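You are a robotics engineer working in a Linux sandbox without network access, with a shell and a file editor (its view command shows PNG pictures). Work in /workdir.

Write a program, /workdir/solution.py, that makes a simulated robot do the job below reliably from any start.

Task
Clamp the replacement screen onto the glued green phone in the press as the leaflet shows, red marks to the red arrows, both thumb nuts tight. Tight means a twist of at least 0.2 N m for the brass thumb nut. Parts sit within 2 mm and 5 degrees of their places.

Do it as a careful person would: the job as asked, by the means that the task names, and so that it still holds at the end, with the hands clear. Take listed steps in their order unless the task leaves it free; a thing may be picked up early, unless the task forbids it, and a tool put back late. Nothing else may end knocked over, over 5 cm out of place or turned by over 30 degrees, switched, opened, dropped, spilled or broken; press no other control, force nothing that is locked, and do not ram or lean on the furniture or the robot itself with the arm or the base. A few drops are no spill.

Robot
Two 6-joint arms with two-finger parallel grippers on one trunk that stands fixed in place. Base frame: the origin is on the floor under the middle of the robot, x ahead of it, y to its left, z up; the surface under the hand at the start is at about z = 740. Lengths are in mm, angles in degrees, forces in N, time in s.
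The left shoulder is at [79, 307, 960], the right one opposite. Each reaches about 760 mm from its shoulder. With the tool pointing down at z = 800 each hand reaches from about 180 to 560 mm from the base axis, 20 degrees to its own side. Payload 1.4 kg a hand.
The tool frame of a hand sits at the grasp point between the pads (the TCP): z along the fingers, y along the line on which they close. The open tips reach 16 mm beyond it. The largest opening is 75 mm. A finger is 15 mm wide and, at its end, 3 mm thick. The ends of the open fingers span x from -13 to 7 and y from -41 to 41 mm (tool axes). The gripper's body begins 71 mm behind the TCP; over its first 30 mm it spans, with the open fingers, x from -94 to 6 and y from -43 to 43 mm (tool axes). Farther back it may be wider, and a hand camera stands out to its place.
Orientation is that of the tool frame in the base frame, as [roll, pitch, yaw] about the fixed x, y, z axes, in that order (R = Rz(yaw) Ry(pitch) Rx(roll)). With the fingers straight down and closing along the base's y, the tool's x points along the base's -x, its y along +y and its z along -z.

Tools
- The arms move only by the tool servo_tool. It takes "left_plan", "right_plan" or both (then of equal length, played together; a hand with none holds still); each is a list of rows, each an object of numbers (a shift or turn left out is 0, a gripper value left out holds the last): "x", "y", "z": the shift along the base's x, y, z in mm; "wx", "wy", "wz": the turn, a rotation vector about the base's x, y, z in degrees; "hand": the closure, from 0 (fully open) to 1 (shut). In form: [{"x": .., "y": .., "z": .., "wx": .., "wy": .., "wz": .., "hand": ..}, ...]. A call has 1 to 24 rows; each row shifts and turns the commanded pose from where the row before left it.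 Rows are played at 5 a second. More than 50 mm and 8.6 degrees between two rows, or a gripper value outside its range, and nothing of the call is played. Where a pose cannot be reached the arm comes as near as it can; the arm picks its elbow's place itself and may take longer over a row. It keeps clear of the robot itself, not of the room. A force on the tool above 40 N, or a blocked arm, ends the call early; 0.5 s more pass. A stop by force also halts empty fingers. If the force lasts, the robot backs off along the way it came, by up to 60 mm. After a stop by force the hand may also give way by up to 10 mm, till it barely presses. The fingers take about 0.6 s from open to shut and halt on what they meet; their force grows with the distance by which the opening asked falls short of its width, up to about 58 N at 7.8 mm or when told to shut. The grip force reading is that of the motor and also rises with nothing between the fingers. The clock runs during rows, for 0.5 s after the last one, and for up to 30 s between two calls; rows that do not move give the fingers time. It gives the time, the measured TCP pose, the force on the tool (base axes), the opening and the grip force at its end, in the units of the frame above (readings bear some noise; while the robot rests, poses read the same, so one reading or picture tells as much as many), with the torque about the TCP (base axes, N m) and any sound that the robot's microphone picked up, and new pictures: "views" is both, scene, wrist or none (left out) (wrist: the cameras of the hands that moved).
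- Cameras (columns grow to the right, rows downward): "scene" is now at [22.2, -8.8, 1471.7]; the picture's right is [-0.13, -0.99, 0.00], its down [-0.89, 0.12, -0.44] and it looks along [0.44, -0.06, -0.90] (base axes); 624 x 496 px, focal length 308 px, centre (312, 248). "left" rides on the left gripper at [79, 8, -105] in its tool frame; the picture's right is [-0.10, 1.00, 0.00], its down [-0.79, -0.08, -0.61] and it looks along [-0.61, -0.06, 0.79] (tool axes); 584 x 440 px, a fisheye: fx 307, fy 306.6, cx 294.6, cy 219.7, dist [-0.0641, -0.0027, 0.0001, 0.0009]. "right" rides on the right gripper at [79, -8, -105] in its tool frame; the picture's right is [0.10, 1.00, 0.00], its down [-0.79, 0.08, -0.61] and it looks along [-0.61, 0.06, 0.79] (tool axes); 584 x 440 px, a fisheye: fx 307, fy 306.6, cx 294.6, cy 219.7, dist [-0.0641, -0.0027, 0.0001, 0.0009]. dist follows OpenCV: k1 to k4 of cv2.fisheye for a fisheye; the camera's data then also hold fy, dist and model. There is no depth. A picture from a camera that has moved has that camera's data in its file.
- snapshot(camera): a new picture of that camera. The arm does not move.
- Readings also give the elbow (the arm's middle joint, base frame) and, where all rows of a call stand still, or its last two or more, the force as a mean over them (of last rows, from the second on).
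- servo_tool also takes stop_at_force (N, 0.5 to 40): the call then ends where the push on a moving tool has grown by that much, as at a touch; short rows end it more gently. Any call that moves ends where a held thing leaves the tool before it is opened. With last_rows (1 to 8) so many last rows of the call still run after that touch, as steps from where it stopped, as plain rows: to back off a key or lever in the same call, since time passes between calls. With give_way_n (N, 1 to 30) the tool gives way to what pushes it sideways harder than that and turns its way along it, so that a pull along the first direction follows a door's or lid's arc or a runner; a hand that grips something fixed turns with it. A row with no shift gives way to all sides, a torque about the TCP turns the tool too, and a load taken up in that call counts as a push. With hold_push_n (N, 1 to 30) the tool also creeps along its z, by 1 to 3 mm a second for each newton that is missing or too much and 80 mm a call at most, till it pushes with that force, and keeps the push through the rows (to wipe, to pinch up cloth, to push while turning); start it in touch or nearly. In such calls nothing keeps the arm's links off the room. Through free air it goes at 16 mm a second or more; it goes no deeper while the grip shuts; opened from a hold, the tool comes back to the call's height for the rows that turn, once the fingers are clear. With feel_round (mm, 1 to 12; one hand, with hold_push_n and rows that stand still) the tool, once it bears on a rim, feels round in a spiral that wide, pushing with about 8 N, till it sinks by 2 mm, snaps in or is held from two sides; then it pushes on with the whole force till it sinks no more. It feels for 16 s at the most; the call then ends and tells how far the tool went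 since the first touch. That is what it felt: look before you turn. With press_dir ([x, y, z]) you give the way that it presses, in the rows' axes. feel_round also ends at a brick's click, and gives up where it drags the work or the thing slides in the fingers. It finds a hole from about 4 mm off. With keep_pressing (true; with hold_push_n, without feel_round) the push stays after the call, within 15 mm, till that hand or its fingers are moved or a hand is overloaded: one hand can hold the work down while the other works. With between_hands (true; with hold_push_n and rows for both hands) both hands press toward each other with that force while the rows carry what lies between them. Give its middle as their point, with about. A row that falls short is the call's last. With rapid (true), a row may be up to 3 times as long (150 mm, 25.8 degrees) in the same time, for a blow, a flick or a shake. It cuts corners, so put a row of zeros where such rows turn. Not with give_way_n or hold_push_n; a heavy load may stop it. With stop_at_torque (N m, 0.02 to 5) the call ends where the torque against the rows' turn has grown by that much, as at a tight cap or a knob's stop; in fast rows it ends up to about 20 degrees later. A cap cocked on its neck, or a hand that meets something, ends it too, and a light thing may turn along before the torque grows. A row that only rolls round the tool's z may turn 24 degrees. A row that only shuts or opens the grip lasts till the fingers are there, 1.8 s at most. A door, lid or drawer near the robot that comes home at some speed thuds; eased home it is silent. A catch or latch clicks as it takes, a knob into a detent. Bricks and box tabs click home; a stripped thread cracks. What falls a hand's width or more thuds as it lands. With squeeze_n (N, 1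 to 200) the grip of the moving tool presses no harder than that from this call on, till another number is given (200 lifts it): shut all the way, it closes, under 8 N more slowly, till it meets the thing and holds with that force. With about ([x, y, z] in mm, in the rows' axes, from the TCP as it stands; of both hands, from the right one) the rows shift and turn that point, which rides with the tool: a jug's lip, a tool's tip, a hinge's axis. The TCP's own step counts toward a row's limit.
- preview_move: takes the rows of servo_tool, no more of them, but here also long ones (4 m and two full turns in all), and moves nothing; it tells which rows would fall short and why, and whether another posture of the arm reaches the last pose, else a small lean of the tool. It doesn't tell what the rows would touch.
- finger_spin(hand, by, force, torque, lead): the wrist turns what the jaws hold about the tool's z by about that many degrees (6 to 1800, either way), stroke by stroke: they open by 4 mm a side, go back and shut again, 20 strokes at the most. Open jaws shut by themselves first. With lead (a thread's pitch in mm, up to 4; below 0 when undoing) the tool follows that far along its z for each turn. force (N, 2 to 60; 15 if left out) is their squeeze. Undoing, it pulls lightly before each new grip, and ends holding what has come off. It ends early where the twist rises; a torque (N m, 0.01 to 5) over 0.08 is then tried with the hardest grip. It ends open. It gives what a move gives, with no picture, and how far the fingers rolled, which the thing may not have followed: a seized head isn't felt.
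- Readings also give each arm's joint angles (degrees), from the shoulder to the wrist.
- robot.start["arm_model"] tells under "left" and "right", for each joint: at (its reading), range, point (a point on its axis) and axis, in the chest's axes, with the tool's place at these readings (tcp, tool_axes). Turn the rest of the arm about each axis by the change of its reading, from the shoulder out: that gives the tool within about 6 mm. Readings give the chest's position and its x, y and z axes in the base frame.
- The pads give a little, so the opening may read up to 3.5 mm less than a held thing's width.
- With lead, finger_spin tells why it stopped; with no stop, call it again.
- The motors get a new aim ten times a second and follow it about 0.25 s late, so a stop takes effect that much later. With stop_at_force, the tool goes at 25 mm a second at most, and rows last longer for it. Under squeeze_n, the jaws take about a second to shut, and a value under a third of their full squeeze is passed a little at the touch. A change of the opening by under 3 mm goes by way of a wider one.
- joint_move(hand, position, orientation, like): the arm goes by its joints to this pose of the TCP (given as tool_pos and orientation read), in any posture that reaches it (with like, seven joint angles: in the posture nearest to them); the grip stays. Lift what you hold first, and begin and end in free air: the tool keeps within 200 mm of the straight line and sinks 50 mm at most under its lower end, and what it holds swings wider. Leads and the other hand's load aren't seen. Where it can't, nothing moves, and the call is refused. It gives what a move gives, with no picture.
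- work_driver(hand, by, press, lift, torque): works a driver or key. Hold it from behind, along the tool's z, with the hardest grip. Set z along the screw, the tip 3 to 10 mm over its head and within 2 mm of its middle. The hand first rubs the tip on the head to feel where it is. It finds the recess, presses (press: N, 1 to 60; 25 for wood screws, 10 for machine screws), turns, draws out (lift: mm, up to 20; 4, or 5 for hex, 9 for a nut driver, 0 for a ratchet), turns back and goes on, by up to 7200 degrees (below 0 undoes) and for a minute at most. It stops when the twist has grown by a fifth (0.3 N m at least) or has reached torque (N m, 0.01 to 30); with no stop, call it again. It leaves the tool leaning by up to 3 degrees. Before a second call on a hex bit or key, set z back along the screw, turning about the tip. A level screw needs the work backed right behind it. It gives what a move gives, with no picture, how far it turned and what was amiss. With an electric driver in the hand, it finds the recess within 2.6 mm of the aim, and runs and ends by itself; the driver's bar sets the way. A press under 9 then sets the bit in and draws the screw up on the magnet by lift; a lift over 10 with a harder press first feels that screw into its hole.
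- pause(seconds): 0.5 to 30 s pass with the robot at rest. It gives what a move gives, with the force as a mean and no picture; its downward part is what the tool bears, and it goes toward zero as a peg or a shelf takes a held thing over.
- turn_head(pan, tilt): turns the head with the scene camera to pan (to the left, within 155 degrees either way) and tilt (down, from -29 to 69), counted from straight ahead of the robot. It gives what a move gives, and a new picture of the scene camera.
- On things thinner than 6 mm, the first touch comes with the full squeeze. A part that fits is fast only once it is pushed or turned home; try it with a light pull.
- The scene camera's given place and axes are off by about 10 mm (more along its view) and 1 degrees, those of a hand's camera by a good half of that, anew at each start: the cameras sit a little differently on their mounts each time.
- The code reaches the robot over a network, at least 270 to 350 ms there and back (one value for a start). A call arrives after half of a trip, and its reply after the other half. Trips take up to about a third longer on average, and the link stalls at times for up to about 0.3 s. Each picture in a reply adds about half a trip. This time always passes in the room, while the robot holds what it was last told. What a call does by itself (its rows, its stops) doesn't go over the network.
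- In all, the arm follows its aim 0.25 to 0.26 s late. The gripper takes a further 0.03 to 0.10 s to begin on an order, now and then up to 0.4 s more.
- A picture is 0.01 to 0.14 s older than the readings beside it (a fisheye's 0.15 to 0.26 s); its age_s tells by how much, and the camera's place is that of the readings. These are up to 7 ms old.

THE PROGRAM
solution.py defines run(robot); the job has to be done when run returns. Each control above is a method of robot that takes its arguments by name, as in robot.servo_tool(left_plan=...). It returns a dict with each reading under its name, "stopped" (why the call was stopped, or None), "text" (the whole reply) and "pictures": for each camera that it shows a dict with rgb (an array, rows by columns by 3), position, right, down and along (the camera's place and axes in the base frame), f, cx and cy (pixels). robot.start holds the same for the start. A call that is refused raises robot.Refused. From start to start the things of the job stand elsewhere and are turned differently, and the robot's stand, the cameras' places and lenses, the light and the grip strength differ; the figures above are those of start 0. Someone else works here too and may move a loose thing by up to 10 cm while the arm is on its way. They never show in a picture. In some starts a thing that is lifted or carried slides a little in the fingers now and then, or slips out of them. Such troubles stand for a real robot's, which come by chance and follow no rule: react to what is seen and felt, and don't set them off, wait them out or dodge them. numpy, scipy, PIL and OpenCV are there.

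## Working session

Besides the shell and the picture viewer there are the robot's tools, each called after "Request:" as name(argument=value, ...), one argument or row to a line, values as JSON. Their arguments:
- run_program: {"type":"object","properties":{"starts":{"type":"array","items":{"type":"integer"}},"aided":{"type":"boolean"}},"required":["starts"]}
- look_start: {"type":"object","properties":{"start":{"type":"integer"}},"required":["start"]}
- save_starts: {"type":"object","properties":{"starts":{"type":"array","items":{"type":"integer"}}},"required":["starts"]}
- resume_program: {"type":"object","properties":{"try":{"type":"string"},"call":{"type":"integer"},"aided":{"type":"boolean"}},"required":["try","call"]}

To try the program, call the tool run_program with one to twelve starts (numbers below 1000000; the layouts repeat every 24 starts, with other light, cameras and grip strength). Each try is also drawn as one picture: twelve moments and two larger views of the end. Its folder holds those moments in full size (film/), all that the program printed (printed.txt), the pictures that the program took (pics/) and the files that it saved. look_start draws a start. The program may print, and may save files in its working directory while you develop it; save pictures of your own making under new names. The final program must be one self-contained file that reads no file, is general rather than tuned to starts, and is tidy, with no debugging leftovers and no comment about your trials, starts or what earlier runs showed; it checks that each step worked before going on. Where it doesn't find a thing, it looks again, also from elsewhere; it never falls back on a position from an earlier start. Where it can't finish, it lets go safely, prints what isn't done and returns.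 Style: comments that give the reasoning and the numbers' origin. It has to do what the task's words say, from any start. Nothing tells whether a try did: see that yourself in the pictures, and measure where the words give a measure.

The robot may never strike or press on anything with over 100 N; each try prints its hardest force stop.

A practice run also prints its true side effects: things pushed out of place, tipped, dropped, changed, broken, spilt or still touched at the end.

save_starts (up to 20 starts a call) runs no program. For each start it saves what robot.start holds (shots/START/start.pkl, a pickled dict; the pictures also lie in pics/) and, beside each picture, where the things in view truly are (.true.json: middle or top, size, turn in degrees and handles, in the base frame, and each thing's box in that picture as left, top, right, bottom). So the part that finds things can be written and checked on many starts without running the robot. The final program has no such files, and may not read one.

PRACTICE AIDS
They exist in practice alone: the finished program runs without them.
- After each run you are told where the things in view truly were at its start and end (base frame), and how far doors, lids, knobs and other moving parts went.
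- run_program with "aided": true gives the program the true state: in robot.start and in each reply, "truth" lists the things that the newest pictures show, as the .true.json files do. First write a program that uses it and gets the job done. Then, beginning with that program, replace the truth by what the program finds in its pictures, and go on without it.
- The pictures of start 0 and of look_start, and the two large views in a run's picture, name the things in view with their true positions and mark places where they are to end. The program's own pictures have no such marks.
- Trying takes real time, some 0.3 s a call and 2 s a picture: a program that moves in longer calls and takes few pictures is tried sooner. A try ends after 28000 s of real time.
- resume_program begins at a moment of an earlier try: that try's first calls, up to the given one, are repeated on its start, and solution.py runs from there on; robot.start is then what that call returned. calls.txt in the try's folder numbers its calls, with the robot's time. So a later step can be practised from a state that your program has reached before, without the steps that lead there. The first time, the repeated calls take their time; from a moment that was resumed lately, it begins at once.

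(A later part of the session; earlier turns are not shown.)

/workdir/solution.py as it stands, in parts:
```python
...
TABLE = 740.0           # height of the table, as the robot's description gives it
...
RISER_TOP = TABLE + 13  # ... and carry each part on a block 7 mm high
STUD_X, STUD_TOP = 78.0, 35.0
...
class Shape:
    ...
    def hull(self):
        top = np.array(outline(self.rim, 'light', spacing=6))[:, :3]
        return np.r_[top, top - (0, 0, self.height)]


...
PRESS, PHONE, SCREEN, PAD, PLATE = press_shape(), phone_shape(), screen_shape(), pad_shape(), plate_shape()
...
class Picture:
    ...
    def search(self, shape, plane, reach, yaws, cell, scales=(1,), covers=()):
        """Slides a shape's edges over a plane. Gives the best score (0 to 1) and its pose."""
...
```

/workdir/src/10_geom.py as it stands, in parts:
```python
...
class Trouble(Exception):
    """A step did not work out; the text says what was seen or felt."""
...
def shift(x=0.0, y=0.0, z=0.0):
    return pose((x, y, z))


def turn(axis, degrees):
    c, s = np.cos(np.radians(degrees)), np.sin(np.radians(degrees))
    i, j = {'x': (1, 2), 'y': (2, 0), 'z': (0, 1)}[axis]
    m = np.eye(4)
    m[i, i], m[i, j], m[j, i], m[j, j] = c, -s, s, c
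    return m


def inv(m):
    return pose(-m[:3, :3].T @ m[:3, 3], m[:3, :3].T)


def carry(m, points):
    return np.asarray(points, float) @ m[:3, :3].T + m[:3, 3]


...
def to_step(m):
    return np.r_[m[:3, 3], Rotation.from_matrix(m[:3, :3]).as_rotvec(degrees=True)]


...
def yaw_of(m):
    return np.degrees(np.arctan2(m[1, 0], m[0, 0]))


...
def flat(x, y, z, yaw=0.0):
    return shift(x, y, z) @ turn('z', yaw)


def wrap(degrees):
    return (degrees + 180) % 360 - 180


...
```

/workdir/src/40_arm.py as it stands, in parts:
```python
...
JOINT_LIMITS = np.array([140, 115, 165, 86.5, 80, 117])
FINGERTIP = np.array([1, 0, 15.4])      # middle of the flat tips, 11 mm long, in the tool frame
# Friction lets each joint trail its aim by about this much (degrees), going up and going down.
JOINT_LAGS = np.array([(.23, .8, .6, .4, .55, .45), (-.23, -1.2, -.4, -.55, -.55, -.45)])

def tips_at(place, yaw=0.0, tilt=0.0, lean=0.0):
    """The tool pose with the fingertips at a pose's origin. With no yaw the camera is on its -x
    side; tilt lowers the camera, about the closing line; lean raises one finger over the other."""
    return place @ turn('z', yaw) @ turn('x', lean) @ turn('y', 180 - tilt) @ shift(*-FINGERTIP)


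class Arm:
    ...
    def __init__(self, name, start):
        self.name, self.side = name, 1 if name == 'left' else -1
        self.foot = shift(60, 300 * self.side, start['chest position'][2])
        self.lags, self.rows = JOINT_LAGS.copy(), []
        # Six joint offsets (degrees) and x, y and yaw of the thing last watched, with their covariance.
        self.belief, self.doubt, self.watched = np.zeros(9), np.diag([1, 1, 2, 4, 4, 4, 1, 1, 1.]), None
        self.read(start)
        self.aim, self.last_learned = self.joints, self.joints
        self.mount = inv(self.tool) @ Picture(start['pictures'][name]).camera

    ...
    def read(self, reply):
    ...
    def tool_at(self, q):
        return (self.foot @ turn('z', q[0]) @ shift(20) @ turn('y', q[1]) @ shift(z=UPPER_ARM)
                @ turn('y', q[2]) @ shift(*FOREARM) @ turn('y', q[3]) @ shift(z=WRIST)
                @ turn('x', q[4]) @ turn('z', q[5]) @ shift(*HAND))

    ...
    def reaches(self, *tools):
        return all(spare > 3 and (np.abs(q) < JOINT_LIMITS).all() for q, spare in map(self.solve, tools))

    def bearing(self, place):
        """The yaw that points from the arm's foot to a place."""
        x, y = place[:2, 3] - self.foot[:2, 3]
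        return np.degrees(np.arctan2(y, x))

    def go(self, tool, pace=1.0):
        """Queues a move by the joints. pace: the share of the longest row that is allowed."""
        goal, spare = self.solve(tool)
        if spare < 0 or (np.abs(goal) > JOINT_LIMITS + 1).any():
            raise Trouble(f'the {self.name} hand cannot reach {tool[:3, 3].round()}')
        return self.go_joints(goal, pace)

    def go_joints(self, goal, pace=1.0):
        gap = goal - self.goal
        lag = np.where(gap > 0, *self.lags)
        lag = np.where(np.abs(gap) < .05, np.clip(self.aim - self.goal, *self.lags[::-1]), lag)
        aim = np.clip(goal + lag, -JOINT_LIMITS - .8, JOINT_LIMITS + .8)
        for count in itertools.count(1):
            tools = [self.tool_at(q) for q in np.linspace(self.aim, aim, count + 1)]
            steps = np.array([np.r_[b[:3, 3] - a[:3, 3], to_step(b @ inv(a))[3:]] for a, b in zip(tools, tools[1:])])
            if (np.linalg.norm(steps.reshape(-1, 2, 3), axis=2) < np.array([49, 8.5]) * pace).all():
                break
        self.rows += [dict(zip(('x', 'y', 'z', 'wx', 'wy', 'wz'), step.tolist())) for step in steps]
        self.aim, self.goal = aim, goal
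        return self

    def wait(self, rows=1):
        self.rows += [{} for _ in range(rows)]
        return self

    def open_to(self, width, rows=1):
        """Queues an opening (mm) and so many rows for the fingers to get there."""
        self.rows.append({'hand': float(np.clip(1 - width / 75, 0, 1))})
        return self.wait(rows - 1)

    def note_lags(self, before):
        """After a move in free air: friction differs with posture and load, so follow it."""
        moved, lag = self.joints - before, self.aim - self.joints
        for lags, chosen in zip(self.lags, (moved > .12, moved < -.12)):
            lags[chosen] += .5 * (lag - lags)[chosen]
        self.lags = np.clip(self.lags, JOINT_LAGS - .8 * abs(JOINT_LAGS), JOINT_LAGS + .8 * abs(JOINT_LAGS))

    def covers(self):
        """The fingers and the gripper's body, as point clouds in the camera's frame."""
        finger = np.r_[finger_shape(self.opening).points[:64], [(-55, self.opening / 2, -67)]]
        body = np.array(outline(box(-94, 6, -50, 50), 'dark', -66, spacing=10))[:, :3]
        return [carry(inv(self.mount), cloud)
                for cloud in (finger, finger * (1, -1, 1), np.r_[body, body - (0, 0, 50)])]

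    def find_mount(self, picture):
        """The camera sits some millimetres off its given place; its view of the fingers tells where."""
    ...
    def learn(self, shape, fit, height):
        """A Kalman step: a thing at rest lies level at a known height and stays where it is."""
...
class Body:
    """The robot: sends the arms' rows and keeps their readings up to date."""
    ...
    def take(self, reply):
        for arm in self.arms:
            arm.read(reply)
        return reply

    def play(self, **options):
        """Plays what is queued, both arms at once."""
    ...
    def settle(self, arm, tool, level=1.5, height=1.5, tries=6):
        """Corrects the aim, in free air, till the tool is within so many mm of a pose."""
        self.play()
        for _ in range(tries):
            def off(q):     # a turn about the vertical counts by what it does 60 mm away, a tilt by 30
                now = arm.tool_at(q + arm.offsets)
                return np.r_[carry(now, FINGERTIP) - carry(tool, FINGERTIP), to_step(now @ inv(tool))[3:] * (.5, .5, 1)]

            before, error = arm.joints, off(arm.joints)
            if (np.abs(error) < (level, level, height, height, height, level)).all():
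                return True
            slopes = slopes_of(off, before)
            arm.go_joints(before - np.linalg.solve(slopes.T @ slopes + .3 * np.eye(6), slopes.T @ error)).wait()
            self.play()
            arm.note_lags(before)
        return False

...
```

```bash
cd /workdir; head -40 runs/009_start1/printed.txt; head -40 runs/009_start9/printed.txt; ls -la --time-style=full-iso runs/009_start*/ solution.py; head -12 runs/009_start1/calls.txt | cut -c1-200
```

```text
retake [ 0.02  0.   -0.   -0.   -0.01  0.  ]
retake [0. 0. 0. 0. 0. 0.]
[ 0.19 -0.56  0.54 -0.81  0.24  0.55]
[-0.31 -0.62  0.35 -0.44 -0.33  0.14]
first [ 0.59  0.83  2.36  0.31 -0.05  0.42]
     [ 0.66 -1.2  -0.65 -0.17  0.1   0.  ] [-0.09  0.38  0.    0.02  0.3   0.3 ] [ 0.3   0.66  0.69 -0.63  0.31  0.45]
     [-0.24  0.78 -0.34  0.1   0.1  -0.01] [ 0.16 -0.1   0.1  -0.2  -0.19  0.2 ] [ 0.19 -1.18  0.49 -0.36 -0.43  0.36]
     [ 0.72 -3.04 -0.25 -0.32  0.24 -0.15] [-0.33  0.03 -0.05  0.43  0.21 -0.21] [ 0.04 -1.28  0.57  0.04  0.3  -0.29]
     [ 0.81  1.75  1.06  0.36 -0.08  0.08] [ 0.3  -0.08 -0.19 -0.44 -0.3   0.11] [ 0.19 -1.1  -0.32 -0.21 -0.31  0.4 ]
  down [-2.2  -2.08 -2.15 -0.48  0.33 -0.13]
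first [-2.21 -0.63 -2.81  0.02  0.45 -0.03]
     [-0.07  0.72 -0.11  0.21 -0.09  0.09] [ 0.04 -0.1  -0.44  0.01  0.19 -0.1 ] [-0.17 -1.33 -0.15 -0.41  0.33 -0.35]
     [-0.29  0.    0.99  0.14 -0.02  0.05] [-0.04 -0.1  -0.07  0.27  0.01 -0.01] [-0.1  -1.12 -0.07  0.03  0.4  -0.32]
     [-0.17  0.19  0.79  0.08 -0.09  0.08] [ 0.04  0.05 -0.04 -0.02  0.09 -0.  ] [-0.14  0.82 -0.05 -0.4   0.3  -0.29]
     [-0.49 -0.03  0.39  0.    0.01  0.08] [ 0.    0.07 -0.04  0.09 -0.    0.01] [-0.13  0.76 -0.02 -0.47  0.3  -0.26]
  down [-1.03 -0.57 -1.01 -0.12  0.16  0.07]
first [-1.17  0.9   1.38 -0.11 -0.11  0.19]
     [-1.28  0.9   1.18 -0.13 -0.08  0.2 ] [ 0.01  0.03 -0.02  0.02 -0.    0.  ] [-0.29  0.88  0.53 -0.5   0.13 -0.37]
     [-1.28  0.79  1.08 -0.14 -0.07  0.19] [-0.01  0.01  0.01  0.    0.   -0.  ] [-0.28  0.88  0.48 -0.48  0.09 -0.37]
     [-1.29  0.69  0.98 -0.16 -0.05  0.18] [-0.01  0.01  0.01  0.    0.   -0.  ] [-0.27  0.87  0.44 -0.48  0.05 -0.37]
     [-1.63  0.25 -0.32 -0.29  0.1   0.17] [-0.01  0.18 -0.04  0.06  0.   -0.01] [-0.26  0.69  0.43 -0.55  0.01 -0.37]
  down [-1.69  1.55  0.78  0.06  0.33  0.17]
first [-2.6  -2.5  -2.12 -0.19  0.25 -0.03]
     [ 0.85 -0.09  2.    0.6  -0.7  -0.07] [-0.04 -0.63  0.22 -0.82  0.01 -0.01] [ 0.27 -0.62 -0.88  0.2   0.34  0.39]
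     [ 0.1  -0.94  0.3   0.43 -0.52 -0.08] [-0.02  0.09  0.23 -0.07  0.01 -0.01] [ 0.28  0.89 -0.53  0.23  0.33  0.4 ]
     [-0.11 -0.95 -0.01  0.41 -0.48 -0.06] [ 0.01  0.03  0.02  0.   -0.01  0.  ] [ 0.27  0.8  -0.43  0.13  0.32  0.41]
     [-0.31 -0.74 -0.11  0.41 -0.46 -0.04] [ 0.03  0.01  0.   -0.   -0.01  0.  ] [ 0.24  0.79 -0.43  0.13  0.32  0.41]
  down [-1.08 -1.16  0.68 -0.03 -0.2   0.03]
first [ 0.15 -1.1  -0.12 -0.09  0.34 -0.23]
     [-0.16 -0.71 -0.32 -0.14  0.34  0.14] [ 0.08  0.04 -0.03  0.05  0.01 -0.29] [ 0.25  0.37  0.13 -0.25 -0.22 -0.16]
     [-0.35 -0.3  -0.32 -0.1   0.34 -0.02] [ 0.04  0.01 -0.02 -0.03 -0.01  0.2 ] [ 0.21  0.33  0.11 -0.18 -0.19  0.35]
     [-0.11 -0.77 -0.32 -0.35  0.17 -0.09] [0.05 0.01 0.01 0.   0.32 0.1 ] [ 0.17  0.29  0.09 -0.18  0.09  0.26]
     [-0.53 -0.24 -0.32 -0.27  0.24 -0.04] [ 0.04 -0.   -0.    0.   -0.11  0.  ] [ 0.16  0.26  0.08 -0.19 -0.36  0.22]
  down [ 0.43  0.33  0.98  0.02 -0.    0.12]
[[ 0.2   0.71  0.12  0.12  0.22  0.38]
 [-0.09 -0.91 -0.26 -0.11 -0.4  -0.26]]
first [ 2.37  0.05 11.72  0.67 -0.78 -0.28]
     [-0.9  -0.01 -0.41  0.04  0.17 -0.09] [ 0.19  1.21  0.37 -0.44 -0.03 -0.  ] [ 0.16  0.7   0.03 -0.12 -0.27 -0.38]
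     [-0.65 -0.05 -0.22 -0.11  0.02 -0.06] [ 0.06 -0.01 -0.02 -0.01  0.21 -0.  ] [ 0.08  0.71 -0.31 -0.17  0.07 -0.36]
     [ 1.62  1.4   0.09  0.08 -0.27 -0.06] [-0.01  0.47 -0.96  0.14  0.   -0.01] [ 0.05  0.24  0.65 -0.32  0.05 -0.33]
retake [-0.01  0.01  0.01 -0.    0.01 -0.  ]
retake [ 0.02 -0.    0.    0.   -0.01  0.  ]
[ 0.39  0.75  0.05 -0.21  0.35 -0.65]
[ 0.51  0.46  0.57 -0.6  -0.47  0.56]
first [-2.54  0.67 -0.34  0.08  0.09  0.27]
     [ 0.96  0.66  0.16  0.05 -0.64  0.24] [-0.08  0.06 -0.21 -0.38  0.49 -0.1 ] [-0.37  0.8  -0.38 -0.33  0.15 -0.28]
     [-3.67 -2.98 -3.95 -0.46  0.57  0.06] [-0.13  0.15  0.67  0.43 -0.39  0.09] [-0.16  0.64 -0.02  0.14 -0.33  0.52]
     [-0.04 -0.62 -1.04  0.11 -0.27  0.02] [-0.02 -0.23 -0.25 -0.53  0.11  0.01] [-0.15 -1.21 -0.63 -0.24 -0.43  0.47]
     [ 0.08 -0.79  2.06  0.22 -0.36 -0.01] [-0.03 -0.35 -0.06  0.26 -0.02 -0.  ] [-0.08 -0.93 -0.56  0.07 -0.45  0.5 ]
  down [ 0.95  3.21  4.87  0.6  -0.61  0.14]
first [-2.1   0.19 -0.32 -0.28  0.41 -0.21]
     [-0.51  0.83  0.19 -0.15  0.05  0.2 ] [-0.   -0.03 -0.06 -0.22  0.1  -0.42] [-0.33  0.5  -0.55 -0.32  0.33 -0.31]
     [ 0.97  1.58  0.79  0.06 -0.21  0.04] [-0.04  0.01 -0.16 -0.2   0.02  0.11] [-0.28  0.49 -0.32 -0.14  0.29  0.39]
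     [-0.13  0.04 -0.21 -0.11  0.15 -0.04] [-0.1   0.02  0.19  0.17 -0.1  -0.  ] [-0.18  0.47  0.29  0.17  0.37  0.38]
     [-0.13 -0.07 -0.31 -0.13  0.16 -0.05] [-0.01  0.01  0.01  0.    0.   -0.  ] [-0.18  0.43  0.3   0.15  0.36  0.34]
  down [ 0.64  0.29  1.89  0.1  -0.13  0.03]
first [-2.21 -0.3  -2.22 -0.13  0.42 -0.04]
     [-0.6  -0.19 -0.42 -0.08  0.03 -0.09] [-0.03 -0.14 -0.15 -0.04  0.21 -0.01] [-0.26 -1.1  -0.45 -0.29  0.25 -0.49]
     [-0.5  -0.18 -0.32 -0.07  0.01 -0.09] [-0.01 -0.01 -0.01 -0.    0.   -0.  ] [-0.21 -1.1  -0.49 -0.27  0.24 -0.47]
     [-0.5  -0.18 -0.22 -0.06  0.01 -0.09] [ 0.   -0.01 -0.    0.01  0.    0.  ] [-0.21 -1.08 -0.48 -0.28  0.24 -0.47]
     [-0.39 -0.18 -0.12 -0.05 -0.01 -0.1 ] [-0.01 -0.01 -0.01 -0.    0.   -0.  ] [-0.21 -1.08 -0.48 -0.27  0.23 -0.47]
  down [-0.94 -0.26 -1.42  0.04  0.15  0.19]
first [ 0.   -0.62  2.39  0.14 -0.14 -0.05]
     [ 0.96  1.2   0.79  0.2  -0.32 -0.35] [ 0.1   0.43 -0.44 -0.21  0.1   0.4 ] [ 0.18  0.6   0.27 -0.23  0.19  0.05]
     [-0.13  0.26 -0.71  0.04 -0.   -0.27] [-0.03  0.1   0.15  0.1  -0.09 -0.1 ] [ 0.19  0.52  0.29  0.26  0.29 -0.55]
     [-1.17 -0.27  0.78 -0.07  0.14 -0.24] [ 0.03 -0.16 -0.04  0.39 -0.01 -0.  ] [ 0.16 -1.01  0.33 -0.13  0.34 -0.59]
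     [ 0.3   0.18 -1.51  0.14 -0.09 -0.32] [-0.07  0.1   0.34 -0.75 -0.01  0.01] [ 0.2   0.7  -0.5   0.33  0.35 -0.61]
  down [-0.45  0.14  0.48 -0.04  0.05  0.16]
first [-2.19 -2.06 -3.22 -0.33  0.48 -0.11]
     [-1.04 -1.93 -2.22 -0.21  0.27  0.14] [-0.05 -0.1  -0.05 -0.06  0.02 -0.31] [-0.07 -1.19 -0.33 -0.21  0.31 -0.14]
     [-0.95  0.65 -0.22  0.09 -0.06  0.26] [ 0.22 -0.21 -0.08 -0.17 -0.01  0.11] [ 0.08 -1.   -0.23 -0.05  0.28  0.31]
     [-0.16 -0.86 -0.32  0.06 -0.03  0.06] [-0.2  -0.03  0.08 -0.    0.   -0.  ] [-0.13 -0.96 -0.22 -0.06  0.31  0.35]
     [-1.02  0.65  0.08  0.07 -0.15  0.08] [ 0.23 -0.07  0.03 -0.08  0.09  0.2 ] [-0.01 -0.89 -0.21 -0.03  0.2   0.13]
  down [-0.26  0.08  2.49  0.2  -0.01  0.01]
[[ 0.07  0.66  0.12  0.08  0.3   0.19]
 [-0.16 -1.02 -0.08 -0.11 -0.44 -0.26]]
first [ 2.93  1.84 12.72  0.63 -1.09  0.  ]
     [-0.35 -0.25  0.88 -0.1  -0.01 -0.09] [ 0.01  0.98  0.74 -0.44 -0.    0.11] [-0.17  0.91 -0.19  0.03 -0.49 -0.37]
     [-0.78 -0.07 -0.62 -0.17  0.11 -0.05] [ 0.04  0.19 -0.02 -0.02 -0.01 -0.  ] [-0.21  0.71 -0.08 -0.2  -0.46 -0.33]
     [ 0.78  0.66 -0.12 -0.04 -0.1  -0.08] [-0.03  0.25 -0.58  0.09  0.01 -0.  ] [-0.18  0.43  0.44 -0.26 -0.47 -0.33]
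-rw-r--r-- 1 agent agent 28421 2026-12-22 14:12:09.257495877 +0000 solution.py

runs/009_start1/:
total 1216
drwxr-xr-x  4 agent agent    4096 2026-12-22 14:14:23.769489836 +0000 .
drwxr-xr-x 11 agent agent    4096 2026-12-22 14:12:39.505494518 +0000 ..
-rw-r--r--  1 agent agent    1330 1970-01-01 00:00:00.000000000 +0000 calls.txt
drwxr-xr-x  2 agent agent    4096 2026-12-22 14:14:23.757489836 +0000 film
-rw-r--r--  1 agent agent 1186109 1970-01-01 00:00:00.000000000 +0000 film.png
drwxr-xr-x  2 agent agent    4096 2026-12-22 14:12:47.272969261 +0000 pics
-rw-r--r--  1 agent agent    5932 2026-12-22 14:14:12.401490346 +0000 printed.txt
-rw-r--r--  1 agent agent   28421 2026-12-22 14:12:38.718344892 +0000 solution.py

runs/009_start9/:
total 1164
drwxr-xr-x  4 agent agent    4096 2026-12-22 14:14:19.017490049 +0000 .
drwxr-xr-x 11 agent agent    4096 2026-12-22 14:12:39.505494518 +0000 ..
-rw-r--r--  1 agent agent    1330 1970-01-01 00:00:00.000000000 +0000 calls.txt
drwxr-xr-x  2 agent agent    4096 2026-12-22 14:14:19.001490050 +0000 film
-rw-r--r--  1 agent agent 1134523 1970-01-01 00:00:00.000000000 +0000 film.png
drwxr-xr-x  2 agent agent    4096 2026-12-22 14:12:46.769494192 +0000 pics
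-rw-r--r--  1 agent agent    5974 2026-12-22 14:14:07.585490563 +0000 printed.txt
-rw-r--r--  1 agent agent   28421 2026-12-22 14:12:39.516050242 +0000 solution.py
1 1.0 s joint_move
2 2.0 s joint_move
3 5.0 s servo_tool
4 6.3 s turn_head
5 11.3 s servo_tool
6 12.6 s servo_tool
7 13.8 s servo_tool
8 15.0 s servo_tool
9 16.2 s servo_tool
10 17.4 s servo_tool
11 19.6 s servo_tool
12 20.8 s servo_tool
```

```bash
cd /workdir && python3 - <<'E'
import re
s=open('src/40_arm.py').read()
a=s.index("    def go_joints(");b=s.index("    def wait(")
s=s[:a]+'''    def go_joints(self, goal, pace=1.0):
        # Each joint is aimed beyond its goal by its lag. In small moves one that has stuck with
        # more than that keeps the excess, and one that is to stay keeps what it has.
        gap, lag = goal - self.goal, self.aim - self.goal
        if np.abs(gap).max() > 3:
            lag = np.clip(lag, LAG_DOWN, LAG_UP)
        lag = np.select([gap > .04, gap < -.04], [np.maximum(lag, LAG_UP), np.minimum(lag, LAG_DOWN)], lag)
        aim = np.clip(goal + lag, -JOINT_LIMITS - .8, JOINT_LIMITS + .8)
        for count in itertools.count(1):
            ahead = np.linspace(1, 0, count + 1) ** (1 if pace == 1 else 1.7)   # slow moves ease out
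            tools = [self.tool_at(aim + share * (self.aim - aim)) for share in ahead]
            steps = np.array([np.r_[b[:3, 3] - a[:3, 3], to_step(b @ inv(a))[3:]] for a, b in zip(tools, tools[1:])])
            if (np.linalg.norm(steps.reshape(-1, 2, 3), axis=2) < np.array([49, 8.5]) * pace).all():
                break
        self.rows += [dict(zip(('x', 'y', 'z', 'wx', 'wy', 'wz'), step.tolist())) for step in steps]
        self.aim, self.goal = aim, goal
        return self

'''+s[b:]
a=s.index("    def note_lags(");b=s.index("    def covers(")
s=s[:a]+s[b:]
s=s.replace("            arm.note_lags(before)\n","")
s=s.replace("self.lags, self.rows = JOINT_LAGS.copy(), []","self.rows = []")
s=s.replace("JOINT_LAGS = np.array([(.23, .8, .6, .4, .55, .45), (-.23, -1.2, -.4, -.55, -.55, -.45)])","LAG_UP, LAG_DOWN = np.array([(.17, .65, .35, .2, .35, .35), (-.17, -.95, -.3, -.35, -.35, -.35)])")
open('src/40_arm.py','w').write(s)
E
cat > src/50_job.py <<'E'
# ---------------------------------------------------------------- the job

PRESS_TOP = TABLE + PRESS.height
CLEAR = PRESS_TOP + STUD_TOP + 18       # fingertips and what they hold pass over the studs at this height
# Per part: its top over the press's (mm), how far the tips reach down its side (mm), the squeeze (N).
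STACK = {PHONE: (7, 5.5, 30), SCREEN: (7, 3.8, 20), PAD: (13, 5, 20), PLATE: (21, 6.3, 40)}
EITHER_WAY = np.arange(-180, 180, 5)


class Job(Body):
    def __init__(self, robot):
        super().__init__(robot)
        self.places = {}

    def park(self, *arms):
        for arm in arms:
            spot = shift(250, 470 * arm.side, 880)
            arm.go(tips_at(spot, arm.bearing(spot)))

    def survey(self):
        self.park(*self.arms)
        self.left.wait()
        self.play()
        picture = Picture(self.take(self.robot.turn_head(pan=0, tilt=58))['pictures']['scene'])
        for shape, height in ((PRESS, PRESS_TOP), *((p, RISER_TOP + p.height) for p in STACK)):
            score, seen = picture.search(shape, inv(picture.camera) @ shift(500, 0, height), (260, 600), EITHER_WAY, 2.5)
            where = picture.camera @ seen
            self.places[shape] = flat(*where[:2, 3], height, yaw_of(where))
            print(shape.name, round(score, 2), to_step(self.places[shape]))
        for arm in self.arms:
            fits = [arm.find_mount(p) for p in (Picture(self.robot.start['pictures'][arm.name]), self.picture(arm.name))]
            print([(round(f.share, 2), to_step(arm.mount @ f.seen)) for f in fits])
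            arm.mount = inv(max(fits, key=lambda f: f.hits).seen)

    def see(self, arm, picture, shape, guess, reach=6, covers=(), learn=True):
        """A thing's pose from a hand's picture, if it lies within `reach` mm of the guess."""
        covers = arm.covers() + list(covers)
        expected = inv(arm.camera) @ guess
        wide = reach > 10
        score, start = picture.search(shape, expected, (reach, reach), np.arange(-12, 13, 3) if wide else (-3, -1.5, 0, 1.5, 3),
                                      1.5 if wide else .8, (.92, .96, 1, 1.04, 1.08) if wide else (1,), covers)
        spread = np.diag(np.square([10, 10, 10, 4, 4, 4]))
        fit = picture.fit(shape, start, start, spread, covers, (10, 7, 5, 4, 3, 2, 2) if wide else (5, 4, 3, 2, 2))
        self.note(arm, picture, shape, guess, fit, score)
        if fit.share < .55:
            raise Trouble(f'the {shape.name} is not where it was expected')
        if learn:
            arm.learn(shape, fit, guess[2, 3])
        return arm.camera @ fit.seen

    def note(self, *a):
        pass

    def grasp_on(self, arm, where, tilt, depth):
        options = itertools.product((0, 3, -3, 6, -6, 9, -9, 12, -12), (0, 1.5, -1.5, 3, -3))
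        for twist, lean in sorted(options, key=lambda o: abs(o[0]) + 3 * abs(o[1])):
            tool = tips_at(level(where) @ shift(z=5.5 * np.sin(np.radians(tilt)) - depth), 90 - 90 * arm.side + twist, tilt, lean)
            if arm.reaches(tool, shift(z=55) @ tool):
                return tool
        raise Trouble('out of reach')

    def pick(self, arm, part, tilt):
        _, depth, squeeze = STACK[part]
        where = self.places[part]
        if part in (PAD, PLATE) and where[1, 0] > 0:
            where = where @ turn('z', 180)
        height = where[2, 3]
        arm.open_to(75)
        for above, reach in ((55, 45), (14, 6)):
            arm.go(shift(z=above) @ self.grasp_on(arm, where, tilt, depth), 1 if above > 20 else .6).wait()
            self.play()
            where = self.see(arm, self.picture(arm.name), part, level(where, height), reach)
        self.places[part] = level(where, height)
        tool = self.grasp_on(arm, where, tilt, depth)
        arm.go(tool, .15).wait()
        self.settle(arm, tool, 2, .8)
        arm.open_to(0, 3)
        self.play(squeeze_n=squeeze)
        print('opening', arm.opening)
        held = inv(arm.tool) @ where
        arm.go(shift(z=12) @ arm.tool, .3).go(shift(z=CLEAR - arm.tips[2, 3]) @ tool)
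        self.play()
        return held

    def place(self, arm, part, held):
        top = STACK[part][0]
        press = self.places[PRESS]
        entry = {PHONE: 4, SCREEN: 4, PAD: 0, PLATE: STUD_TOP - 13}[part]
        for above, reach in ((CLEAR - PRESS_TOP - top + 5, 45), (entry + 10, 6), (entry + 4, 6)):
            arm.go(level(press) @ shift(z=top + above) @ inv(held), .8 if reach > 10 else .3).wait()
            self.play()
            picture = self.picture(arm.name)
            now = self.see(arm, picture, part, arm.tool @ held, learn=False)
            held = inv(arm.tool) @ now
            print('held', to_step(held @ turn('y', 180)))
            press = self.see(arm, picture, PRESS, level(press, PRESS_TOP), reach, [carry(inv(arm.camera) @ now, part.hull())])
            print('part in press', to_step(inv(press) @ arm.tool @ held))
        seat = level(press) @ shift(z=top) @ inv(held)
        print(self.settle(arm, shift(z=entry + 2) @ seat, .5, 1.2, 8))
        for z in np.arange(entry, -3, -2):
            arm.go(shift(z=z) @ seat).wait()
            self.play()
            print('down', z, to_step(inv(press) @ arm.tool @ held), arm.force)
        picture = self.picture(arm.name)
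        now = self.see(arm, picture, part, arm.tool @ held, learn=False)
        press = self.see(arm, picture, PRESS, level(press, PRESS_TOP), 6, [carry(inv(arm.camera) @ now, part.hull())], learn=False)
        print('part in press', to_step(inv(press) @ now))
        arm.open_to(75, 3).go(shift(z=45) @ seat, .6).wait()
        self.play()
        picture = self.picture(arm.name)
        now = self.see(arm, picture, part, now, learn=False)
        press = self.see(arm, picture, PRESS, level(press, PRESS_TOP), 6, [carry(inv(arm.camera) @ now, part.hull())], learn=False)
        print('RESULT part in press', to_step(inv(press) @ now))
        self.places[PRESS] = level(press, PRESS_TOP)

E
python3 - <<'E'
s=open('/workdir/src/10_geom.py').read()
s=s.replace('''def wrap(''','''def level(m, height=None):
    """The same pose without its tilt, and at another height if one is given."""
    return flat(*m[:2, 3], m[2, 3] if height is None else height, yaw_of(m))


def wrap(''')
open('/workdir/src/10_geom.py','w').write(s)
E
cat > dev/dbg.py <<'E'
# ---- development hooks
import pickle
np.set_printoptions(precision=2,suppress=True,linewidth=170)
_LOG=[];_N=[0]
def _note(self,arm,picture,shape,guess,fit,score):
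    print(f'  see#{picture.n} {arm.name[0]} {shape.name} score {score:.2f} share {fit.share:.2f} hits {fit.hits:.0f} at',to_step(arm.camera@fit.seen),'vs guess',to_step(inv(guess)@arm.camera@fit.seen),'off',arm.offsets)
    _LOG.append(dict(n=picture.n,arm=arm.name,shape=shape.name,seen=fit.seen,info=fit.information,joints=arm.joints,mount=arm.mount,opening=arm.opening,guess=guess,camera=arm.camera,share=fit.share))
    pickle.dump(_LOG,open('log.pkl','wb'))
Job.note=_note
_pic=Body.picture
def _picture(self,camera):
    p=_pic(self,camera);p.n=_N[0];return p
Body.picture=_picture
class Spy:
    def __init__(s,r): s._r=r;s.start=r.start;s.Refused=r.Refused
    def __getattr__(s,k):
        f=getattr(s._r,k)
        def g(**kw):
            _N[0]+=1;r=f(**kw);s.last=r
            extra=[l for l in r.get('text','').split('\n') if l and not l.startswith(('left_','right_','clock','chest','head pan')) and 'joints allow' not in l]
            if k!='snapshot' and (extra or r.get('stopped')): print(f'  !call {_N[0]} {k}',r.get('stopped'),extra)
            return r
        return g
_settle=Body.settle
def _st(self,arm,tool,*a,**k):
    n=_N[0];ok=_settle(self,arm,tool,*a,**k)
    print(f'  settle {ok} in {_N[0]-n} calls, to call {_N[0]}',np.r_[arm.tips[:3,3]-carry(tool,FINGERTIP),to_step(arm.tool@inv(tool))[3:]]);return ok
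Body.settle=_st
E
cat > dev/e6.py <<'E'
def run(robot):
    j=Job(Spy(robot));j.survey()
    for part,arm in ((PHONE,j.left),(SCREEN,j.left),(PAD,j.right),(PLATE,j.right)):
        print('==',part.name,_N[0])
        if part is PAD: j.park(j.left)
        j.place(arm,part,j.pick(arm,part,12))
    pickle.dump([(a.belief,a.doubt,a.mount) for a in j.arms]+[j.places[PRESS]],open('state.pkl','wb'))
E
cat src/[1-8]*.py dev/dbg.py dev/e6.py > solution.py
```

```text
(no output)
```

Request:
run_program(
  starts=[0,7],
  aided=true,
)

```text
start 0: the program ran to its end; ended at 192 s after 128 calls; force stops 0; side effects: none; picture: runs/010_start0/film.png
truly, at the start (base frame, mm): glued green phone middle [439.0, 298.0, 757.0], turned -120.0 degrees; replacement screen middle [522.0, 250.0, 754.0], turned -120.0 degrees; yellow rubber pad middle [415.0, -297.0, 756.0], turned -68.0 degrees; blue pressure plate middle [496.0, -263.0, 757.0], turned -68.0 degrees; brass thumb nut middle [411.0, -393.0, 753.0], turned 101.0 degrees; brass thumb nut middle [365.0, -57.0, 747.0], turned -20.0 degrees; black press board middle [418.0, -295.0, 747.0], turned -68.0 degrees; screen press base middle [465.0, -20.0, 765.0], turned -90.0 degrees; grey screen board middle [479.0, 275.0, 746.0], turned -120.0 degrees
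truly, at the end (base frame, mm): glued green phone middle [465.0, -21.0, 758.0], turned -90.0 degrees; replacement screen middle [442.0, -21.0, 762.0], turned -90.0 degrees; yellow rubber pad middle [448.0, -19.0, 766.0], turned -90.0 degrees; blue pressure plate middle [465.0, -20.0, 772.0], turned -90.0 degrees; brass thumb nut middle [411.0, -393.0, 753.0], turned 101.0 degrees; brass thumb nut middle [365.0, -57.0, 747.0], turned -20.0 degrees; screen press base middle [465.0, -20.0, 765.0], turned -90.0 degrees; black press board middle [418.0, -295.0, 747.0], turned -68.0 degrees; press leaflet middle [773.0, -45.0, 873.0], turned -82.0 degrees; grey screen board middle [479.0, 275.0, 746.0], turned -120.0 degrees
  8.49  18.54  -0.27 179.  ]
  see#106 r press score 0.13 share 0.63 hits 32 at [459.78 -23.77 755.57  -0.09   0.19 -89.69] vs guess [-8.01  2.24  0.57 -0.18  0.06 -0.4 ] off [ 0.28 -0.1   0.37  0.64 -1.26 -1.82]
part in press [ 8.7  -5.48 44.96 -0.29 -0.03  0.37]
  see#108 r plate score 0.82 share 0.88 hits 110 at [458.69 -25.08 798.93  -0.5    0.27 -89.57] vs guess [-0.15 -0.   -0.38  0.12  0.08  0.06] off [ 0.28 -0.06  0.38  0.61 -1.25 -1.84]
held [ -0.91   0.01   8.89  18.41  -0.46 178.94]
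  see#108 r press score 0.18 share 1.00 hits 51 at [457.34 -14.17 754.63   0.03  -0.38 -89.37] vs guess [-9.65 -2.38 -0.37  0.26 -0.22  0.3 ] off [ 0.28 -0.06  0.38  0.61 -1.25 -1.84]
part in press [11.1   1.43 44.25 -0.76  0.08 -0.21]
  settle True in 4 calls, to call 112 [-0.3  -0.33 -0.85  0.32 -0.12 -0.05]
True
down 22.0 [ 1.01 -0.56 42.23 -0.15  0.07 -0.11] [-1.6 -1.8 -0.5]
down 20.0 [-0.19 -0.38 37.48 -0.78 -0.1   0.24] [-2.8 -1.7 -1.8]
down 18.0 [ 0.83 -0.16 31.15 -0.36 -0.14 -0.01] [ 3.6  2.8 -2.4]
down 16.0 [ 0.31 -0.45 32.56 -0.38 -0.02  0.03] [ 1.1  0.2 -2.8]
down 14.0 [ 0.41 -0.75 34.06 -0.38 -0.02  0.04] [ 0.2  0.2 -2.6]
down 12.0 [-0.41  0.07 30.95 -0.12  0.17  0.06] [1.2 1.  0.2]
down 10.0 [ 1.8   0.1  27.97 -0.52 -0.01 -0.17] [-2.9 -2.6 -1.3]
down 8.0 [ 0.31 -0.38 27.26 -0.32  0.02  0.02] [ 0.3 -0.5 -3.1]
down 6.0 [ 0.4  -0.17 27.26 -0.27  0.05  0.  ] [ 0.9  0.1 -2.9]
down 4.0 [ 0.3  -0.28 23.37 -0.25  0.13 -0.2 ] [-2.9 -2.8 -0.2]
down 2.0 [-0.19 -0.28 23.66 -0.18  0.03 -0.03] [ 0.4 -0.5  1.4]
down 0.0 [ 0.68  0.41 23.17 -0.25  0.18 -0.09] [2.9 1.5 3.7]
down -2.0 [-0.2  -0.19 22.67 -0.22  0.1   0.06] [-0.8 -0.9  2.9]
  see#126 r plate score 0.68 share 0.83 hits 103 at [456.95 -13.3  777.75  -0.15   0.04 -89.54] vs guess [-0.12  0.03  0.17 -0.12 -0.06 -0.1 ] off [ 0.28 -0.09  0.38  0.58 -1.36 -1.69]
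  see#126 r press score 0.23 share 0.86 hits 69 at [457.31 -13.56 754.14  -0.19   0.14 -89.39] vs guess [-0.1   0.11 -0.86 -0.21 -0.03  0.1 ] off [ 0.28 -0.09  0.38  0.58 -1.36 -1.69]
part in press [-0.26 -0.44 23.61  0.09 -0.04 -0.15]
  see#128 r plate score 0.77 share 0.88 hits 129 at [458.15 -14.45 777.16  -1.91   2.89 -89.58] vs guess [ 1.16  1.19 -0.58 -2.94  0.71 -0.07] off [ 0.28 -0.09  0.38  0.58 -1.36 -1.69]
  see#128 r press score 0.30 share 0.69 hits 100 at [458.41 -14.97 756.    -0.03  -0.01 -89.58] vs guess [ 1.42  1.09  1.   -0.01 -0.03 -0.19] off [ 0.28 -0.09  0.38  0.58 -1.36 -1.69]
RESULT part in press [-0.52 -0.27 21.17 -3.05  0.66 -0.03]

start 7: the program crashed; ended at 110 s after 68 calls; force stops 0; side effects: sp pad is still touched; picture: runs/010_start7/film.png
truly, at the start (base frame, mm): glued green phone middle [398.0, 274.0, 757.0], turned -83.0 degrees; replacement screen middle [493.0, 285.0, 754.0], turned -83.0 degrees; yellow rubber pad middle [377.0, -193.0, 756.0], turned -89.0 degrees; blue pressure plate middle [465.0, -192.0, 757.0], turned -89.0 degrees; brass thumb nut middle [319.0, 104.0, 747.0], turned -78.0 degrees; brass thumb nut middle [545.0, -358.0, 747.0], turned 98.0 degrees; black press board middle [381.0, -193.0, 747.0], turned -89.0 degrees; grey screen board middle [443.0, 279.0, 746.0], turned -83.0 degrees
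truly, at the end (base frame, mm): glued green phone middle [465.0, 29.0, 758.0], turned -90.0 degrees; replacement screen middle [463.0, 29.0, 761.0], turned -90.0 degrees; yellow rubber pad middle [460.0, 30.0, 772.0], turned -90.0 degrees; blue pressure plate middle [465.0, -192.0, 757.0], turned -89.0 degrees; brass thumb nut middle [319.0, 104.0, 747.0], turned -78.0 degrees; brass thumb nut middle [545.0, -358.0, 747.0], turned 98.0 degrees; screen press base middle [465.0, 30.0, 765.0], turned -90.0 degrees; black press board middle [381.0, -193.0, 747.0], turned -89.0 degrees; grey screen board middle [443.0, 279.0, 746.0], turned -83.0 degrees; press leaflet middle [745.0, -6.0, 873.0], turned -111.0 degrees
vs guess [-6.95  1.26  2.16 -0.67  0.29  0.09] off [ 0.11  0.33 -0.38  1.54 -1.57  3.05]
  see#57 l press score 0.46 share 0.89 hits 146 at [463.53  34.24 756.01   0.35   0.16 -90.09] vs guess [-2.07  0.87  1.01  0.12  0.33  0.05] off [ 0.11  0.33 -0.38  1.54 -1.57  3.05]
RESULT part in press [-4.71 -1.66 12.29 -0.55 -0.35  0.08]
== pad 57
  see#59 r pad score 0.99 share 1.00 hits 87 at [ 378.58 -192.9   753.76   -2.36    1.18  -85.01] vs guess [15.4  26.08 -5.24 -2.28 -0.76  4.98] off [0. 0. 0. 0. 0. 0.]
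  see#61 r pad score 0.99 share 1.00 hits 110 at [ 391.01 -191.23  759.83   -0.03    0.14  -85.4 ] vs guess [ 3.44 -0.57  0.83 -0.1   0.07 -0.6 ] off [-0.   -0.36 -0.67 -1.23  0.09 -0.23]
  settle True in 1 calls, to call 62 [-1.45  0.1  -0.38 -0.18  0.18  0.32]
opening 53.4
  see#66 r pad score 0.77 share 0.93 hits 81 at [462.65  33.93 813.09  -0.04   0.31 -89.74] vs guess [-0.05 -1.78  0.24  0.09  0.12  0.2 ] off [ 0.51 -0.18 -0.81 -1.63  0.27  1.38]
held [ -0.78   0.04   9.12  18.64  -0.59 178.93]
  see#66 r press score 0.37 share 0.93 hits 94 at [474.39  37.25 759.23   0.35  -0.62 -86.84] vs guess [-3.02 10.86  4.23  0.62 -0.17  3.25] off [ 0.51 -0.18 -0.81 -1.63  0.27  1.38]
part in press [  2.85 -11.33  53.97  -0.84   0.36  -2.9 ]
  see#68 r pad score 0.78 share 0.93 hits 82 at [471.83  37.52 776.94  -0.02   0.13 -87.15] vs guess [-0.16 -0.02  0.05  0.3   0.22 -0.03] off [ 0.53  0.38 -1.03 -1.66  0.07  1.74]
held [ -0.95   0.06   9.1   18.3   -1.06 178.97]
  see#68 r press score 0.33 share 0.93 hits 100 at [476.59  36.95 756.33   0.1    0.11 -87.41] vs guess [ 0.76  3.65  1.33 -0.01  0.13 -0.26] off [ 0.53  0.38 -1.03 -1.66  0.07  1.74]
part in press [-0.83 -4.74 20.6  -0.09 -0.06  0.26]
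Traceback (most recent call last):
  File "solution.py", line 700, in run
    j.place(arm,part,j.pick(arm,part,12))
    ~~~~~~~^^^^^^^^^^^^^^^^^^^^^^^^^^^^^^
  File "solution.py", line 641, in place
    arm.go(level(press) @ shift(z=top + above) @ inv(held), .8 if reach > 10 else .3).wait()
    ~~~~~~^^^^^^^^^^^^^^^^^^^^^^^^^^^^^^^^^^^^^^^^^^^^^^^^^^^^^^^^^^^^^^^^^^^^^^^^^^^
  File "solution.py", line 423, in go
    raise Trouble(f'the {self.name} hand cannot reach {tool[:3, 3].round()}')
<run_path>.Trouble: the right hand cannot reach [476.  35. 781.]
```

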